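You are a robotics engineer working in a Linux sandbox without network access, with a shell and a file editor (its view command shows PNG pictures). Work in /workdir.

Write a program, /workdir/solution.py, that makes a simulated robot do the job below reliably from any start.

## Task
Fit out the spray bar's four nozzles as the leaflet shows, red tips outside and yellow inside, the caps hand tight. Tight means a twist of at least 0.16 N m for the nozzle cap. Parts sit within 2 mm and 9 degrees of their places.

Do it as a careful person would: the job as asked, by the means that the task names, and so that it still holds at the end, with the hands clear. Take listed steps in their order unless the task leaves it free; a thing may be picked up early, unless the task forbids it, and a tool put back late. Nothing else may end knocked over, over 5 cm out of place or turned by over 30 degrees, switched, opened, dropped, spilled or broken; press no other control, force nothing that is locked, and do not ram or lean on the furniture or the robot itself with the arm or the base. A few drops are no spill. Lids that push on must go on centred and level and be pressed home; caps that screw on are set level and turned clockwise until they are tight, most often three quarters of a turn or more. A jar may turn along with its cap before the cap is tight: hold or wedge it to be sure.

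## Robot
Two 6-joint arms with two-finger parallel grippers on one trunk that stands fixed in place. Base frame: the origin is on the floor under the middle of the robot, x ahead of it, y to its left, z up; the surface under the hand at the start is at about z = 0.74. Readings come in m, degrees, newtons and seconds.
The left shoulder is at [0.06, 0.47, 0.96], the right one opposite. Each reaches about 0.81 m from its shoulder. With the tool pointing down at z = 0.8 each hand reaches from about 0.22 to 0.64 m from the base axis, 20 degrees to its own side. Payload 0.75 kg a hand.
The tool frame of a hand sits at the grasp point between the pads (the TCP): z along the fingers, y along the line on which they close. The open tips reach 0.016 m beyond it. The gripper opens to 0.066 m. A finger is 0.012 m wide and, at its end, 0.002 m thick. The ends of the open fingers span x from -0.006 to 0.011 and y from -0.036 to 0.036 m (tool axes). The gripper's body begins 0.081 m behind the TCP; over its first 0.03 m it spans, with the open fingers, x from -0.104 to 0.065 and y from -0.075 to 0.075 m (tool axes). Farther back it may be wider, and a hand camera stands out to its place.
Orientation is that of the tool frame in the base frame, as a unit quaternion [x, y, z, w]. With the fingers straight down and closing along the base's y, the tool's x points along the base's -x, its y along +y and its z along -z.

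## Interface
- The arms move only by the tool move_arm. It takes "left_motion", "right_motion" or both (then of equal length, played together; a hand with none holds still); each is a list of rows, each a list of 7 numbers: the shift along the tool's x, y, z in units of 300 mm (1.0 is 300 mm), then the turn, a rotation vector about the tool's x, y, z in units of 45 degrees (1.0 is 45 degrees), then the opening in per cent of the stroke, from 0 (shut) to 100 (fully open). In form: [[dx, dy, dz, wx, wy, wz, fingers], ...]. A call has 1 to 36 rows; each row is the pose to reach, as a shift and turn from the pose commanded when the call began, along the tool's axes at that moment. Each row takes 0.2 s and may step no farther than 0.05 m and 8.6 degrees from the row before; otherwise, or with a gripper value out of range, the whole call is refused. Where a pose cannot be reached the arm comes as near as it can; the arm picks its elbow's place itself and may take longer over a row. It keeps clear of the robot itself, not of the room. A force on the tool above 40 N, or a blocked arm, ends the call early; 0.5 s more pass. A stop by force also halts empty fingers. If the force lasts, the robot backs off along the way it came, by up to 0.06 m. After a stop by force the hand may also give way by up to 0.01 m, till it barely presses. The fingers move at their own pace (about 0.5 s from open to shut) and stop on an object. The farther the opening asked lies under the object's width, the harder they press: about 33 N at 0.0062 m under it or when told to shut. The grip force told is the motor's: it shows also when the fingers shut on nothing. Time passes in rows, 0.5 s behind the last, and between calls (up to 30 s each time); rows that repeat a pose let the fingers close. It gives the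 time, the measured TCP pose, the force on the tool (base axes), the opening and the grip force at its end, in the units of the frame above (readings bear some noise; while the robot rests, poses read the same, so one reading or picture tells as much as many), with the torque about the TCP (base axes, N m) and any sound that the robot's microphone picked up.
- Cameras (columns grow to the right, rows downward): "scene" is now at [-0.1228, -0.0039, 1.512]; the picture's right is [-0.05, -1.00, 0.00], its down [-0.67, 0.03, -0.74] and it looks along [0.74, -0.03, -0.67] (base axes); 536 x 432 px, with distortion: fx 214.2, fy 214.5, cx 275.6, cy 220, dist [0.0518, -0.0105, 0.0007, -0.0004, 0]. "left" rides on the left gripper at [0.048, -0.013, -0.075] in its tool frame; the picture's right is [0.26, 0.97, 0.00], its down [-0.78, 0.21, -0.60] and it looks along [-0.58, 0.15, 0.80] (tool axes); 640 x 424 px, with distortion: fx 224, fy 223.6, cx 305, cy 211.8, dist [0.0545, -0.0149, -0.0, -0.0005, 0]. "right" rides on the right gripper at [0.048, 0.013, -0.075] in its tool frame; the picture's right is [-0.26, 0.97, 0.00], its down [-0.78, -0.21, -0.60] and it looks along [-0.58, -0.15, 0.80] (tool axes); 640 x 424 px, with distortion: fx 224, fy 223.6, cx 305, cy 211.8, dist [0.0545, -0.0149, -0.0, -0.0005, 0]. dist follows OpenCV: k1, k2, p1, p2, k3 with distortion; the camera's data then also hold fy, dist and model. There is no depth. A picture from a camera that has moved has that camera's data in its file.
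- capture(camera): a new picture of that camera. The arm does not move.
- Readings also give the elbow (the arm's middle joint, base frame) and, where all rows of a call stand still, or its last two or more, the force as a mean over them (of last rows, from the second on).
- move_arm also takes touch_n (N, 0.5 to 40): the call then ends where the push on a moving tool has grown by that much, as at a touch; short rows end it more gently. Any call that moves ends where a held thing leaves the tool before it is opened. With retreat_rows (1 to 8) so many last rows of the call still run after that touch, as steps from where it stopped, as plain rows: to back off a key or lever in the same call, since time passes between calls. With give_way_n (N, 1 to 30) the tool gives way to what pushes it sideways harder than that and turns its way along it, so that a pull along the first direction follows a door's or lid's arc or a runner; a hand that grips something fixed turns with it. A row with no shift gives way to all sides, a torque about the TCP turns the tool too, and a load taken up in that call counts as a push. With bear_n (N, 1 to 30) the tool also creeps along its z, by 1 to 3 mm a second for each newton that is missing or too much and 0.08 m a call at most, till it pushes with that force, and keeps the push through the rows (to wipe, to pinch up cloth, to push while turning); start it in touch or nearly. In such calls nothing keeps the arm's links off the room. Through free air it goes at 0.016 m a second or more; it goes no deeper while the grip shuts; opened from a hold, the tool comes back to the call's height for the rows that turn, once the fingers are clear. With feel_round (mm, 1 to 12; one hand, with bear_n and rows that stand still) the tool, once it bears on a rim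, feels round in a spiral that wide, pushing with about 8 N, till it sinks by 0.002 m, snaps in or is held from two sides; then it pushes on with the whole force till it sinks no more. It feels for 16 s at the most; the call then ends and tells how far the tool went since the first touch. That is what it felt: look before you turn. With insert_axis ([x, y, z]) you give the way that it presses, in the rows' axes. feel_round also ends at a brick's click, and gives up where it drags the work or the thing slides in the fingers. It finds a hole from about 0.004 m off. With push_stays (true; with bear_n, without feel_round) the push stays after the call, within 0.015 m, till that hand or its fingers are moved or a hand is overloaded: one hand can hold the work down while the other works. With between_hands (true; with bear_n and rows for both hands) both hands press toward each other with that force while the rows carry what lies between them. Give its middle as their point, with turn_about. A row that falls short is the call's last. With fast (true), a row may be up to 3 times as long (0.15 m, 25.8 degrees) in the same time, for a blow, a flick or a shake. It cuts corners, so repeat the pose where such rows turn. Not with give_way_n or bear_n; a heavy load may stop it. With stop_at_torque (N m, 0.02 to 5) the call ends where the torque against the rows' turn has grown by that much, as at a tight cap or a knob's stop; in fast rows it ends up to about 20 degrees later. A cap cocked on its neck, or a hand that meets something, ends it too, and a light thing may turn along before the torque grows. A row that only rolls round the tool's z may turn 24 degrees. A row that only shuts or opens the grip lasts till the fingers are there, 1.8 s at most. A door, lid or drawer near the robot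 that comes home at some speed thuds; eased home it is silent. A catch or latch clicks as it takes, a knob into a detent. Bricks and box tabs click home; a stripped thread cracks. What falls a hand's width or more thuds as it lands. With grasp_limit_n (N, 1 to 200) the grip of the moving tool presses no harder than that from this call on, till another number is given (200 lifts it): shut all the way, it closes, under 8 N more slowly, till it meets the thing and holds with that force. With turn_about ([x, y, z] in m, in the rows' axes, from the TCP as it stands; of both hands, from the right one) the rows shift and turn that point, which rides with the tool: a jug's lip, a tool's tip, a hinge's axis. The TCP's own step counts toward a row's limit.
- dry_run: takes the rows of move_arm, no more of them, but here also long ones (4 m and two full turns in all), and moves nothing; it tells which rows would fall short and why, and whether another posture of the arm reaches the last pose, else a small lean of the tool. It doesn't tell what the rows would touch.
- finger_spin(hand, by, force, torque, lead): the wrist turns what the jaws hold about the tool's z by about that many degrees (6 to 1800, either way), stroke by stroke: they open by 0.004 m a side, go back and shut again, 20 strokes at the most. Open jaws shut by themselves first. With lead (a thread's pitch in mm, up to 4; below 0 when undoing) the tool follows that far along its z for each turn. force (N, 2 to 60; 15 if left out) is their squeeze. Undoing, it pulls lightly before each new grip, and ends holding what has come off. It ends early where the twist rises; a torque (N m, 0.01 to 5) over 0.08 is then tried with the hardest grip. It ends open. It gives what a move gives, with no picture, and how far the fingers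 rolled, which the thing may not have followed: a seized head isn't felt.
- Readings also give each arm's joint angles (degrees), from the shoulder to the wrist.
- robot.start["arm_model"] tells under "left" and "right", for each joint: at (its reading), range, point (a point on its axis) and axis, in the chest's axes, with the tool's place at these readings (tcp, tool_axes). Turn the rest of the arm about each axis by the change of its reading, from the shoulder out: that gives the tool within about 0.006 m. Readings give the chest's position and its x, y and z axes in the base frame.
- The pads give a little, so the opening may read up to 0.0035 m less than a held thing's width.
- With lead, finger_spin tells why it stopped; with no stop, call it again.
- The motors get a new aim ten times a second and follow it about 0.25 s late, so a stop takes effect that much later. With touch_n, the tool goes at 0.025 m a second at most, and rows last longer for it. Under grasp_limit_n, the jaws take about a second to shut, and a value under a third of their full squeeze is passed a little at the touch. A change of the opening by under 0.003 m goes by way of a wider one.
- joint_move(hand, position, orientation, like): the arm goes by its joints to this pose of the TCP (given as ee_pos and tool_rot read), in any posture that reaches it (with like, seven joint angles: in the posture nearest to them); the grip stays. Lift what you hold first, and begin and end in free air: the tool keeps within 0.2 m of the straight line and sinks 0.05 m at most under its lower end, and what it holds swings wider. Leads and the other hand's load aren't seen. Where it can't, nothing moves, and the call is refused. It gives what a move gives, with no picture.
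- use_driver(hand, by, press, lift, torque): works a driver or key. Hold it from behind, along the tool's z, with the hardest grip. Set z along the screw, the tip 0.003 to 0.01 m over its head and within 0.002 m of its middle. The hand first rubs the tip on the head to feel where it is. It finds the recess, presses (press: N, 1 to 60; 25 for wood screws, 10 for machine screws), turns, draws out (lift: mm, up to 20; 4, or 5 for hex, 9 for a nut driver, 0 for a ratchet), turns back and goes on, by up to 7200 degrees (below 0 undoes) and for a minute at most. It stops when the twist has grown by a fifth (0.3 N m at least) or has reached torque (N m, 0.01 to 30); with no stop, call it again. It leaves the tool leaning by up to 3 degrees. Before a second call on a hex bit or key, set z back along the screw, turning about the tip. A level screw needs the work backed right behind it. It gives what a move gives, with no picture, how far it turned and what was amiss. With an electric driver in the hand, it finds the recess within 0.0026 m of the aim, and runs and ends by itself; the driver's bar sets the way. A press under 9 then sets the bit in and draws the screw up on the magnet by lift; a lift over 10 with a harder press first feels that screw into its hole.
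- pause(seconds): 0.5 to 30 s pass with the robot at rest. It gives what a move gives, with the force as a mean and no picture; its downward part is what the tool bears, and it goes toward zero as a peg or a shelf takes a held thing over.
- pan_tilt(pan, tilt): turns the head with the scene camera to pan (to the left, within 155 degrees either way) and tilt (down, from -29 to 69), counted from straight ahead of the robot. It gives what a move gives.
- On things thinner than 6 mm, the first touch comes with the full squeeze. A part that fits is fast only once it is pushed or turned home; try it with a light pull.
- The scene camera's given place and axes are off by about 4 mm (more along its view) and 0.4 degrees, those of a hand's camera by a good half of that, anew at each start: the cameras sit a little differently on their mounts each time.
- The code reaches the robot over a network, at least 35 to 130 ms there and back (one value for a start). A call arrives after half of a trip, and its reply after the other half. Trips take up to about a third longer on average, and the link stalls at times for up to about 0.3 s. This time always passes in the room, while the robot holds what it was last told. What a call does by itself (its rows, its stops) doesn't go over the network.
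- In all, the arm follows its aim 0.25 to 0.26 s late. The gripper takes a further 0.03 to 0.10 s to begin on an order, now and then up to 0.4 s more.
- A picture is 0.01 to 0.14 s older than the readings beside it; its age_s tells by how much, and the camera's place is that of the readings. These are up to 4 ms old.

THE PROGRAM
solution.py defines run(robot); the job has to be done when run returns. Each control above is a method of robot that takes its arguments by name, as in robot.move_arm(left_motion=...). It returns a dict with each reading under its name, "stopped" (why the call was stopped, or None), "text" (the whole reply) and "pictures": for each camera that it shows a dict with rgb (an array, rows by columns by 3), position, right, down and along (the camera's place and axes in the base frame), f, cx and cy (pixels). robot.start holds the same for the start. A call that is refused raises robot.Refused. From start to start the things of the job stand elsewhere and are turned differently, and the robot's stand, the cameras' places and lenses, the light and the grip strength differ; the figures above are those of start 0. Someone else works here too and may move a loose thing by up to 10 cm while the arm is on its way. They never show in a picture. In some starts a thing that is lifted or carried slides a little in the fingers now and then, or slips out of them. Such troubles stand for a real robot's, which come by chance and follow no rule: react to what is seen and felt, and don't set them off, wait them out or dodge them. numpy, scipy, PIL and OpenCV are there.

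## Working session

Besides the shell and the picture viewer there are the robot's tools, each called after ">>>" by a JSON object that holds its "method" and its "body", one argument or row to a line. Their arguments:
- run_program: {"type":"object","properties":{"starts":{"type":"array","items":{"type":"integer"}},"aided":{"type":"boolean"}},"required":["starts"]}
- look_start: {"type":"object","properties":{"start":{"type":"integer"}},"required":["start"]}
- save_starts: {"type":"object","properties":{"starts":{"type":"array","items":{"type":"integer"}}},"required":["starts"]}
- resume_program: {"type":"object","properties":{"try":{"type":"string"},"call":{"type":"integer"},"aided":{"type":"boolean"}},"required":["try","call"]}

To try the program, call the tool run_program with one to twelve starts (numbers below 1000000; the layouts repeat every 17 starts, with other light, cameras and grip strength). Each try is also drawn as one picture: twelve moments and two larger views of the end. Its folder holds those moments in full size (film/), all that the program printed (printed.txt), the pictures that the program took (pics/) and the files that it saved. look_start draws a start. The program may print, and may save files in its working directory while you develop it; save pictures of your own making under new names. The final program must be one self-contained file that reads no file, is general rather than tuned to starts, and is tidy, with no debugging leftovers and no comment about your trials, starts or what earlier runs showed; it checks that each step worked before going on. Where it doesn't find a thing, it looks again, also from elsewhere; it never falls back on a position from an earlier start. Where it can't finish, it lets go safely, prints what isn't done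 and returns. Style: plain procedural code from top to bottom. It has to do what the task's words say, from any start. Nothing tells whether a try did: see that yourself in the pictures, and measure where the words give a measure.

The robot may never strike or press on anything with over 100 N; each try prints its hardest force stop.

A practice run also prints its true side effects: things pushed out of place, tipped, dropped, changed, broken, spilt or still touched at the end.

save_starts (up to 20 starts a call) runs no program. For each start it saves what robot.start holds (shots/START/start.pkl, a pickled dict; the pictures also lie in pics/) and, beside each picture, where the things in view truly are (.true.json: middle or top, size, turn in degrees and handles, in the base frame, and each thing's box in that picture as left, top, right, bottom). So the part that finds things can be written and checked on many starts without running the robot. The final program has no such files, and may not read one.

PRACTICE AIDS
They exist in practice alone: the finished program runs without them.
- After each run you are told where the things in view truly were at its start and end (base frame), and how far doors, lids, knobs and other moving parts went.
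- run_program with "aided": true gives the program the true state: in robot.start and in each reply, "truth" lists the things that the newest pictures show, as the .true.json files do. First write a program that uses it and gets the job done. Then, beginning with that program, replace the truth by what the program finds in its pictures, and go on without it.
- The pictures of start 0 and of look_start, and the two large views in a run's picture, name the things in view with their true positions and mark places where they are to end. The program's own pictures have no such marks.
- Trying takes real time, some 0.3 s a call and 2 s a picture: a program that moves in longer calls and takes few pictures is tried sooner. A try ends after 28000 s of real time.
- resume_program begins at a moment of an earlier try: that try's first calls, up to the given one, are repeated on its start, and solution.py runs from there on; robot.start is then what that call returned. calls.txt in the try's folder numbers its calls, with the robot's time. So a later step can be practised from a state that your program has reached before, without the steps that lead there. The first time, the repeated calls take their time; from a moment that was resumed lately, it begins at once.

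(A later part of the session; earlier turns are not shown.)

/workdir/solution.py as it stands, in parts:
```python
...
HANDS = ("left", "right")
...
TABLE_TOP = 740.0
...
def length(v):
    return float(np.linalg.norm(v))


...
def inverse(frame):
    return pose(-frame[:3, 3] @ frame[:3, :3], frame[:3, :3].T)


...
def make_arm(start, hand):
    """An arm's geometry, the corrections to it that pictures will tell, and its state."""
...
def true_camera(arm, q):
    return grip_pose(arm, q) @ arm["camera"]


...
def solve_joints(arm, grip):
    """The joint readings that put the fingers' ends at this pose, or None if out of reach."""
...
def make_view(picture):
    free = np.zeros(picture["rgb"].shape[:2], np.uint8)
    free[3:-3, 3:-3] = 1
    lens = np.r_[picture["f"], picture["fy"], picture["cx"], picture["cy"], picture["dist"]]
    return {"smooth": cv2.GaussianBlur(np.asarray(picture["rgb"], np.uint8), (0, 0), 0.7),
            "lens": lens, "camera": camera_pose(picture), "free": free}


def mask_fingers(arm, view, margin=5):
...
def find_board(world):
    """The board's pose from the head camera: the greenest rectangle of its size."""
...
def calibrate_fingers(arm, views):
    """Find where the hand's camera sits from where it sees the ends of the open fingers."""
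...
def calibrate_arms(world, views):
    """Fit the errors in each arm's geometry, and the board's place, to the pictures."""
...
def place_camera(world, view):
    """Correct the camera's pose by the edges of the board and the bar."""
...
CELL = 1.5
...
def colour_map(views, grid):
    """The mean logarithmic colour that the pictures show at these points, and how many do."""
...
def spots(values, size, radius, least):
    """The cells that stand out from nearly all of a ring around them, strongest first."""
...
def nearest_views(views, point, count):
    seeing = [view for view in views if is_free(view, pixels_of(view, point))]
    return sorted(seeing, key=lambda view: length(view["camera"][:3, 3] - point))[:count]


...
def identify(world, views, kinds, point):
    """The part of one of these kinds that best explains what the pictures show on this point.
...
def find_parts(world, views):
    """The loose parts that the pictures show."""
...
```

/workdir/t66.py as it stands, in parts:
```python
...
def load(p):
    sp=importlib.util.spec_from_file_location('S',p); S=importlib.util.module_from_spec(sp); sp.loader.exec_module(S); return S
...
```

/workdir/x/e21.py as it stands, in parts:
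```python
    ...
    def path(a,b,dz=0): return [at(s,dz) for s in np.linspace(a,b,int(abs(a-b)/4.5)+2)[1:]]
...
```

View /workdir/v/c.png

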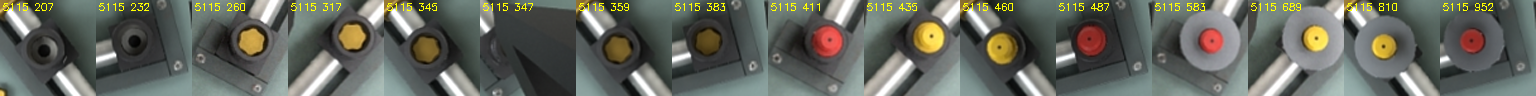

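```bash
cd /workdir && sed -n 100,156p solution.py && sed -n 525,532p solution.py && sed -n 699,746p solution.py && sed -n 837,856p solution.py && sed -n 1580,1642p solution.py && sed -n 1690,1736p solution.py; ls runs/060_start5106 ; ls runs/060_start5106/pics | sort -n | head -70 | tr '\n' ' '; head -c 900 runs/060_start5106/calls.txt; cat runs/060_start5106/pics/000_left.json; for d in runs/059_* runs/060_*; do echo $d $(stat -c '%y' $d/pics/000_left.png | cut -c12-19) $(stat -c '%y' $d/printed.txt| cut -c12-19); done; nproc
```

```text
def refine_joints(arm, tool, q):
    """The joint angles close to q that give this tool pose."""
    scale = np.array([1, 1, 1, 200, 200, 200])
    for _ in range(12):
        frame, jacobian = forward(arm, q)
        error = scale * np.r_[tool[:3, 3] - frame[:3, 3],
                              rotation_vector(tool[:3, :3] @ frame[:3, :3].T)]
        if length(error) < 0.01:
            break
        jacobian = jacobian * scale[:, None]
        q = q + np.linalg.solve(jacobian.T @ jacobian + 40 * np.eye(6), jacobian.T @ error)
    return q


def camera_pose(picture):
    axes = np.c_[picture["right"], picture["down"], picture["along"]]
    return pose(1000 * np.array(picture["position"]), squared_up(axes))


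def tool_pose(reply, hand):
    return pose(1000 * np.array(reply[hand + "_ee_pos"]),
                Rotation.from_quat(reply[hand + "_tool_rot"]).as_matrix())


def make_arm(start, hand):
    """An arm's geometry, the corrections to it that pictures will tell, and its state."""
    model = start["arm_model"][hand]
    chest = pose(1000 * np.array(start["chest position"]), np.array(start["chest axes"]).T)
    tool = chest @ pose(1000 * np.array(model["tcp"]), squared_up(np.array(model["tool_axes"]).T))
    at = np.radians(model["at"])[JOINTS]
    arm = {
        "hand": hand, "at": at, "tool": tool,
        "limits": np.radians(model["range"])[JOINTS],
        "points": apply(chest, 1000 * np.array(model["point"])[JOINTS]),
        "axes": unit(np.array(model["axis"])[JOINTS] @ chest[:3, :3].T),
        "camera": inverse(tool @ pose(FINGERTIP)) @ camera_pose(start["pictures"][hand]),
        "base": np.eye(4), "offsets": np.zeros(6), "end": pose(FINGERTIP),
        "q": at.copy(), "aim": tool_pose(start, hand), "way": np.zeros(6), "sag": 0.0,
        "width": 1000 * start[hand + "_grip_width"], "opening": STROKE, "load": None,
        "twist": 0.0, "aim_known": False, "tried": [],
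    }
    arm["signs"] = np.sign(forward(arm, np.zeros(6))[1][3:].sum(axis=0))
    return arm


def grip_pose(arm, q=None):
    """Where the middle between the fingers' ends truly is, with the tool's axes."""
    q = arm["q"] if q is None else q
    return arm["base"] @ forward(arm, q + arm["offsets"])[0] @ arm["end"]


def true_camera(arm, q):
    return grip_pose(arm, q) @ arm["camera"]


def take_readings(world, reply):
    for hand, arm in world["arms"].items():
        rough = np.radians(reply[hand + "_joint angles"])[JOINTS]
        arm["q"] = refine_joints(arm, tool_pose(reply, hand), rough)
        arm["width"] = 1000 * reply[hand + "_grip_width"]
        arm["twist"] = reply[hand + "_ft_torque"][2]


def make_view(picture):
    free = np.zeros(picture["rgb"].shape[:2], np.uint8)
    free[3:-3, 3:-3] = 1
    lens = np.r_[picture["f"], picture["fy"], picture["cx"], picture["cy"], picture["dist"]]
    return {"smooth": cv2.GaussianBlur(np.asarray(picture["rgb"], np.uint8), (0, 0), 0.7),
            "lens": lens, "camera": camera_pose(picture), "free": free}


def mask_fingers(arm, view, margin=5):
    view["free"][3:-3, 3:-3] = 1
    for side in (-1, 1):
        corners = apply(inverse(arm["camera"]), on_finger(FINGER_HULL, view["width"], side))
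        hull = cv2.convexHull(np.rint(project(view["lens"], corners)).astype(np.int32))
        cv2.fillConvexPoly(view["free"], hull, 0)
        cv2.polylines(view["free"], [hull], True, 0, margin)


def look(world, arm):
    """A picture from this hand, placed by the arm's readings."""
    reply = world["robot"].capture(camera=arm["hand"])
    view = make_view(reply["pictures"][arm["hand"]])
    view.update(hand=arm["hand"], q=arm["q"], width=arm["width"], camera=true_camera(arm, arm["q"]))
    mask_fingers(arm, view)
    return view


def find_board(world):
    """The board's pose from the head camera: the greenest rectangle of its size."""
    view = make_view(world["robot"].capture(camera="scene")["pictures"]["scene"])
    height, step = TABLE_TOP + BOARD_THICK, 4.0
    grid = np.stack([*np.mgrid[100:900:step, -700:700:step], np.full((200, 350), height)], axis=-1)
    colours = np.log(10.0 + sample(view["smooth"], pixels_of(view, grid)))
    green = np.clip(colours[..., 1] - colours[..., 0], -0.3, 0.3).astype(np.float32)
    offsets = np.stack([*np.mgrid[-55:56, -95:96], np.zeros((111, 191))], axis=-1) * step
    found = []
    for yaw in range(-12, 13):
        beyond = (np.abs((offsets @ turn(Z, yaw))[..., :2]) - BOARD_HALF).max(axis=-1)
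        pattern = (-np.sign(beyond) * (np.abs(beyond) < 25)).astype(np.float32)
        scores = cv2.filter2D(green, -1, pattern / np.abs(pattern).sum())
        best = np.unravel_index(scores.argmax(), scores.shape)
        found.append((scores[best], pose(grid[best], turn(Z, yaw))))
    score, board = max(found, key=lambda item: item[0])
    if score < 0.03:
        world["robot"].pan_tilt(pan=15 * (world["surveys"] % 3 - 1), tilt=50)
        raise RuntimeError("the board was not seen")
    return board


def survey(world, arm):
    """Pictures of this arm's side of the table from many postures, other ones each time."""
    views, side = [], SIDE[arm["hand"]]
    aside, veer = ((40, 30), (0, 0), (-45, 15), (25, -15), (-25, -30))[world["surveys"] % 5]
    for x, height, swing, across in ((-185, 125, 40, (-110, 10, 130, 250, 370)),
                                     (-60, 150, 180, (420, 300, 180)),
                                     (40, 125, -35, (420, 290, 160, 40)),
                                     (-70, 125, -30, (-100, 20, 170))):
        for y in across:
            point = np.array([world["board"][0, 3] + x, side * (y + aside), TABLE_TOP + height])
            reach = (point - arm["points"][1]) * (1, 1, 0)
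            point += unit(reach) * max(0.0, 260 - length(reach))
            grip = viewpoint(arm, point, bearing(arm, point) + side * (swing + veer))
            if grip is not None:
                travel(world, arm, grip, STROKE)
                views.append(look(world, arm))
    park(world, arm)
    return views




def likelihood(world, part):
    """A part's score, less if it is far from the board or if the hands have sought it in vain."""
    centre = part["place"][:3, 3]
    tries = sum(length(grip[:3, 3] - centre) < 20
                for arm in world["arms"].values() for grip in arm["tried"])
    return part["score"] - 0.001 * max(beyond_board(world, centre) - 70, 0) - 0.04 * min(tries, 3)


def choose_part(world, kind, count):
    """The leftmost of the likeliest parts of a kind, as the necks are served from the left."""
    parts = [part for part in world["parts"]
             if part["kind"] == kind and part["score"] > LEAST_SCORE]
    if not parts:
        raise RuntimeError(f"no loose {kind} was found")
    parts.sort(key=lambda part: -likelihood(world, part))
    sure = [part for part in parts[:count] if part["score"] > SURE_SCORE]
    return max(sure or parts[:1], key=lambda part: part["place"][1, 3])


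def best_grasp(world, part, leans, shifts=(0,)):
    """The best arm, with the merit of its grasp and the grasp, given the leans for each hand."""
    plans = {hand: plan_grasp(world, arm, part, leans[hand], shifts)
             for hand, arm in world["arms"].items()}
    hand = max(HANDS, key=plans.get)
    return world["arms"][hand], *plans[hand]


def restand(world, part, index):
    """Move a part that can't be fitted as it is: more upright, and nearer to the neck's arm."""
    upright = tilt_of(part["place"]) <= 20
    leans = (-15, 8, 30) if upright else (-45, -38, -28, -15, 8, 22, 33, 40)
    arm, value, grasp = best_grasp(world, part, dict.fromkeys(HANDS, leans), (-3, 0, 3))
    if value == -np.inf:
        raise RuntimeError(f"a {part['kind']} is out of reach")
    pick(world, arm, part, grasp)
    arm["tried"].append(grasp_on(part, grasp))
    taker = nearest_arm(world, neck_top(world, index))
    wanted = world["board"][:3, 3] * (1, 0, 1) + (-90, 110 * SIDE[arm["hand"]] * (taker is arm), 0)
    set_down(world, arm, wanted, taker, fitting_leans(world, taker, part["kind"], index))


def bring_part(world, kind, index, count):
    """Put a loose part on a neck, or else bring it a step nearer to that."""
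    part = choose_part(world, kind, count)
    centre, upright = part["place"][:3, 3], tilt_of(part["place"]) <= 20
    at_edge = -3 < beyond_board(world, centre) < 13
    if not part["inspected"] and (not upright or at_edge or part["score"] < SURE_SCORE):
        return inspect(world, nearest_arm(world, centre), part)
    leans = {hand: fitting_leans(world, arm, kind, index) if upright else []
             for hand, arm in world["arms"].items()}
    arm, value, grasp = best_grasp(world, part, leans)
    if value < 4:
        return restand(world, part, index)
    pick(world, arm, part, grasp)
    world["neck_visited"] = True
    if insert(world, arm, index):
        world.update(turned=0.0, stops=0, tight=False)
    else:
        set_down(world, arm, centre)


    for _ in range(24):
        try:
            if not world["surveyed"]:
                clear_hands(world)
                take_stock(world)
                world["surveyed"] = True
            if not world["neck_visited"]:
                bring_part(world, kind, index, count)
            if world["neck_visited"] and check_neck(world, kind, index):
                return True
        except (RuntimeError, np.linalg.LinAlgError, world["robot"].Refused) as trouble:
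            print(f"Trouble at nozzle {index + 1}: {trouble}.")
            world["surveyed"] = False
            mishaps += 1
            if mishaps > 7:
                break
    return False


def work(world):
    for number, (kind, index) in enumerate(STEPS):
        if not do_step(world, kind, index, sum(other == kind for other, _ in STEPS[number:])):
            return
        world["done"] += 1


def withdraw(world):
    """Put down what is held, and take both hands away from the work."""
    for _ in range(3):
        try:
            clear_hands(world)
            return make_way(world, None)
        except (RuntimeError, world["robot"].Refused) as trouble:
            print(f"The hands are not yet clear, as {trouble}.")


def run(robot):
    world = {"robot": robot, "arms": {hand: make_arm(robot.start, hand) for hand in HANDS},
             "board": None, "parts": [], "surveys": 0, "surveyed": False, "done": 0}
    work(world)
    withdraw(world)
    for kind, index in STEPS[world["done"]:]:
        print(f"Not done: the {kind} of nozzle {index + 1} from the left.")
    if world["done"] == len(STEPS):
        print("All four nozzles are fitted out, and their caps are tight.")


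calls.txt
film
film.png
pics
printed.txt
solution.py
000_left.json 000_left.png 000_right.json 000_right.png 000_scene.json 000_scene.png 006_scene.json 006_scene.png 010_left.json 010_left.png 012_left.json 012_left.png 015_left.json 015_left.png 017_left.json 017_left.png 020_left.json 020_left.png 023_left.json 023_left.png 025_left.json 025_left.png 027_left.json 027_left.png 031_left.json 031_left.png 033_left.json 033_left.png 036_left.json 036_left.png 038_left.json 038_left.png 040_left.json 040_left.png 043_left.json 043_left.png 045_left.json 045_left.png 051_right.json 051_right.png 053_right.json 053_right.png 056_right.json 056_right.png 058_right.json 058_right.png 061_right.json 061_right.png 064_right.json 064_right.png 066_right.json 066_right.png 068_right.json 068_right.png 072_right.json 072_right.png 074_right.json 074_right.png 076_right.json 076_right.png 079_right.json 079_right.png 081_right.json 081_right.png 084_right.json 084_right.png 086_right.json 086_right.png 091_left.json 091_left.png 1 0.8 s joint_move
2 4.3 s move_arm
3 5.2 s joint_move
4 9.3 s move_arm
5 9.6 s capture
6 17.9 s move_arm
7 19.9 s move_arm
8 20.1 s capture
9 22.2 s move_arm
10 22.4 s capture
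11 24.6 s move_arm
12 24.7 s capture
13 27.1 s move_arm
14 27.2 s capture
15 29.7 s move_arm
16 29.9 s capture
17 36.0 s move_arm
18 36.1 s capture
19 38.3 s move_arm
20 38.5 s capture
21 40.6 s move_arm
22 40.8 s capture
23 48.7 s move_arm
24 49.8 s move_arm
25 50.0 s capture
26 52.1 s move_arm
27 52.2 s capture
28 54.3 s move_arm
29 54.5 s capture
30 56.6 s move_arm
31 56.8 s capture
32 59.3 s move_arm
33 59.4 s capture
34 61.6 s move_arm
35 61.8 s capture
36 64.1 s move_arm
37 64.2 s capture
38 69.8 s move_arm
39 77.9 s move_arm
40 79.9 s move_arm
41 80.1 s capture
42 82.2 s move_arm
43 82.3 s capture
44 84.5 s move_arm
45 84.7 s capture
46 87.1 s move_arm
47 87.2 s capture
48 89.8 s move_arm
49 89.9 s capture
{"position": [0.249, 0.1798, 1.1795], "right": [-0.2551, 0.9668, 0.0147], "down": [0.7809, 0.1969, 0.5928], "along": [0.5702, 0.1627, -0.8052], "f": 224.0, "cx": 305.0, "cy": 211.8, "fy": 223.6, "dist": [0.0545, -0.0149, -0.0, -0.0005, 0], "model": "radial", "age_s": 0.028}runs/059_start5100 00:00:00 08:39:10
runs/059_start5102 00:00:00 08:42:07
runs/059_start5103 00:00:00 08:44:44
runs/059_start5104 00:00:00 08:36:20
runs/059_start5105 00:00:00 08:46:47
runs/059_start5107 00:00:00 08:36:35
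runs/059_start5108 00:00:00 08:36:44
runs/059_start5109 00:00:00 08:37:44
runs/059_start5110 00:00:00 08:45:05
runs/059_start5111 00:00:00 08:39:18
runs/059_start5113 00:00:00 08:32:12
runs/059_start5116 00:00:00 08:39:04
runs/060_start5101 00:00:00 09:29:19
runs/060_start5106 00:00:00 09:32:56
runs/060_start5112 00:00:00 09:35:29
runs/060_start5114 00:00:00 09:31:49
runs/060_start5115 00:00:00 09:27:44
2
```

>>> {"method": "save_starts", "body": {
  "starts": [5106]
}}

```text
shots/5106: start.pkl, pics/000_scene.true.json, pics/000_right.true.json, pics/000_left.true.json
```

```bash
cd /workdir && cat > t70.py <<'EOF'
from dev import *
run='runs/060_start5106'
start=pickle.load(open('shots/5106/start.pkl','rb'))
def pic(f):
    p=json.load(open(f[:-4]+'.json')); p['rgb']=cv2.imread(f)[:,:,::-1].copy(); return p
files=sorted([f for f in glob.glob(run+'/pics/*.png') if not os.path.basename(f).startswith('000_')],key=lambda f:int(os.path.basename(f).split('_')[0]))
S=[i for i,f in enumerate(files) if f.endswith('scene.png')]
def ev(which):
    class R:
        def capture(self,camera): return {'pictures':{'scene':pic(files[S[which]])}}
    world={'robot':R(),'arms':{h:make_arm(start,h) for h in HANDS},'surveys':1}
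    world['board']=find_board(world); views=[]; seen=[]
    for f in files[S[which]+1:S[which]+31]:
        h=f.split('_')[-1][:-4]
        if h=='scene' or (h=='left' and 'right' in seen): break
        seen.append(h); arm=world['arms'][h]; v=make_view(pic(f))
        q=solve_joints(arm,v['camera']@inverse(arm['camera']))
        if q is None: continue
        arm['q']=q; v.update(hand=h,q=q,width=65.9,camera=true_camera(arm,q)); mask_fingers(arm,v); views.append(v)
    for h,arm in world['arms'].items(): calibrate_fingers(arm,[v for v in views if v['hand']==h])
    calibrate_arms(world,views)
    for v in views: place_camera(world,v)
    P=find_parts(world,views); c=np.array([451,-428.,TABLE_TOP])
    near=[(p['kind'],round(p['score'],2)) for p in P if length((p['place'][:3,3]-c)[:2])<25]
    g=np.dstack([*np.mgrid[-45:45:CELL,-45:45:CELL],np.full((60,60),6.)])+c
    m,n=colour_map(views,g); val=m@np.float32((1,-1.3,.3))
    st=[t for t in np.arange(0.02,1,.01) if any(length((g[k]-c)[:2])<12 for k in spots(val,2.5,13,t))]
    ks=[k for k in spots(val,2.5,13,0.02) if length((g[k]-c)[:2])<12]
    pt=g[ks[0]]-6*Z if ks else c
    p=identify(world,nearest_views(views,pt+6*Z,6),('red tip',),pt)
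    return which,len(views),'near',near,'cue',round(max(st,default=0),2),'views',n[30,30],'edge',round(p['score'],2),p['place'][:3,3],'reds',[(round(p['score'],2),p['place'][:2,3].round()) for p in P if p['kind']=='red tip']
from multiprocessing import Pool
for r in Pool(2).imap(ev,range(4)): print(*r,flush=True)
EOF
timeout 240 python3 t70.py; cmp solution.py old/solution_059.py && echo unchanged
```

```text
unchanged
multiprocessing.pool.RemoteTraceback: 
"""
Traceback (most recent call last):
  File "/workdir/t70.py", line 12, in ev
    world['board']=find_board(world); views=[]; seen=[]
                   ~~~~~~~~~~^^^^^^^
  File "/workdir/src/50_looking.py", line 33, in find_board
    world["calls"] += 1  #dev
    ~~~~~^^^^^^^^^
KeyError: 'calls'
"""

The above exception was the direct cause of the following exception:

Traceback (most recent call last):
  File "/workdir/t70.py", line 33, in <module>
    for r in Pool(2).imap(ev,range(4)): print(*r,flush=True)
             ~~~~~~~~~~~~^^^^^^^^^^^^^
KeyError: 'calls'
```

```bash
cd /workdir && sed -i "1s/.*/from dev import *\nexec(open('solution.py').read())/" t70.py && timeout 240 python3 t70.py; rm -rf __pycache__; cmp solution.py old/solution_059.py && cmp solution.py runs/060_start5106/solution.py && echo unchanged; grep -c "open(\|pickle\|#dev\|truth" solution.py
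```

```text
0 30 near [] cue 0.29 views 5 edge 0.21 [ 451.76 -428.52  747.56] reds [(np.float64(0.49), array([ 290., -161.])), (np.float64(0.45), array([ 426., -515.])), (np.float64(0.46), array([ 464., -522.]))]
1 28 near [] cue 0.36 views 4 edge 0.28 [ 453.59 -426.94  747.47] reds [(np.float64(0.47), array([ 426., -516.]))]
2 30 near [] cue 0.28 views 8 edge 0.18 [ 451.97 -428.38  747.6 ] reds []
3 30 near [] cue 0.31 views 4 edge 0.24 [ 453.66 -426.76  747.44] reds [(np.float64(0.45), array([ 427., -513.])), (np.float64(0.38), array([ 464., -522.]))]
unchanged
0
```

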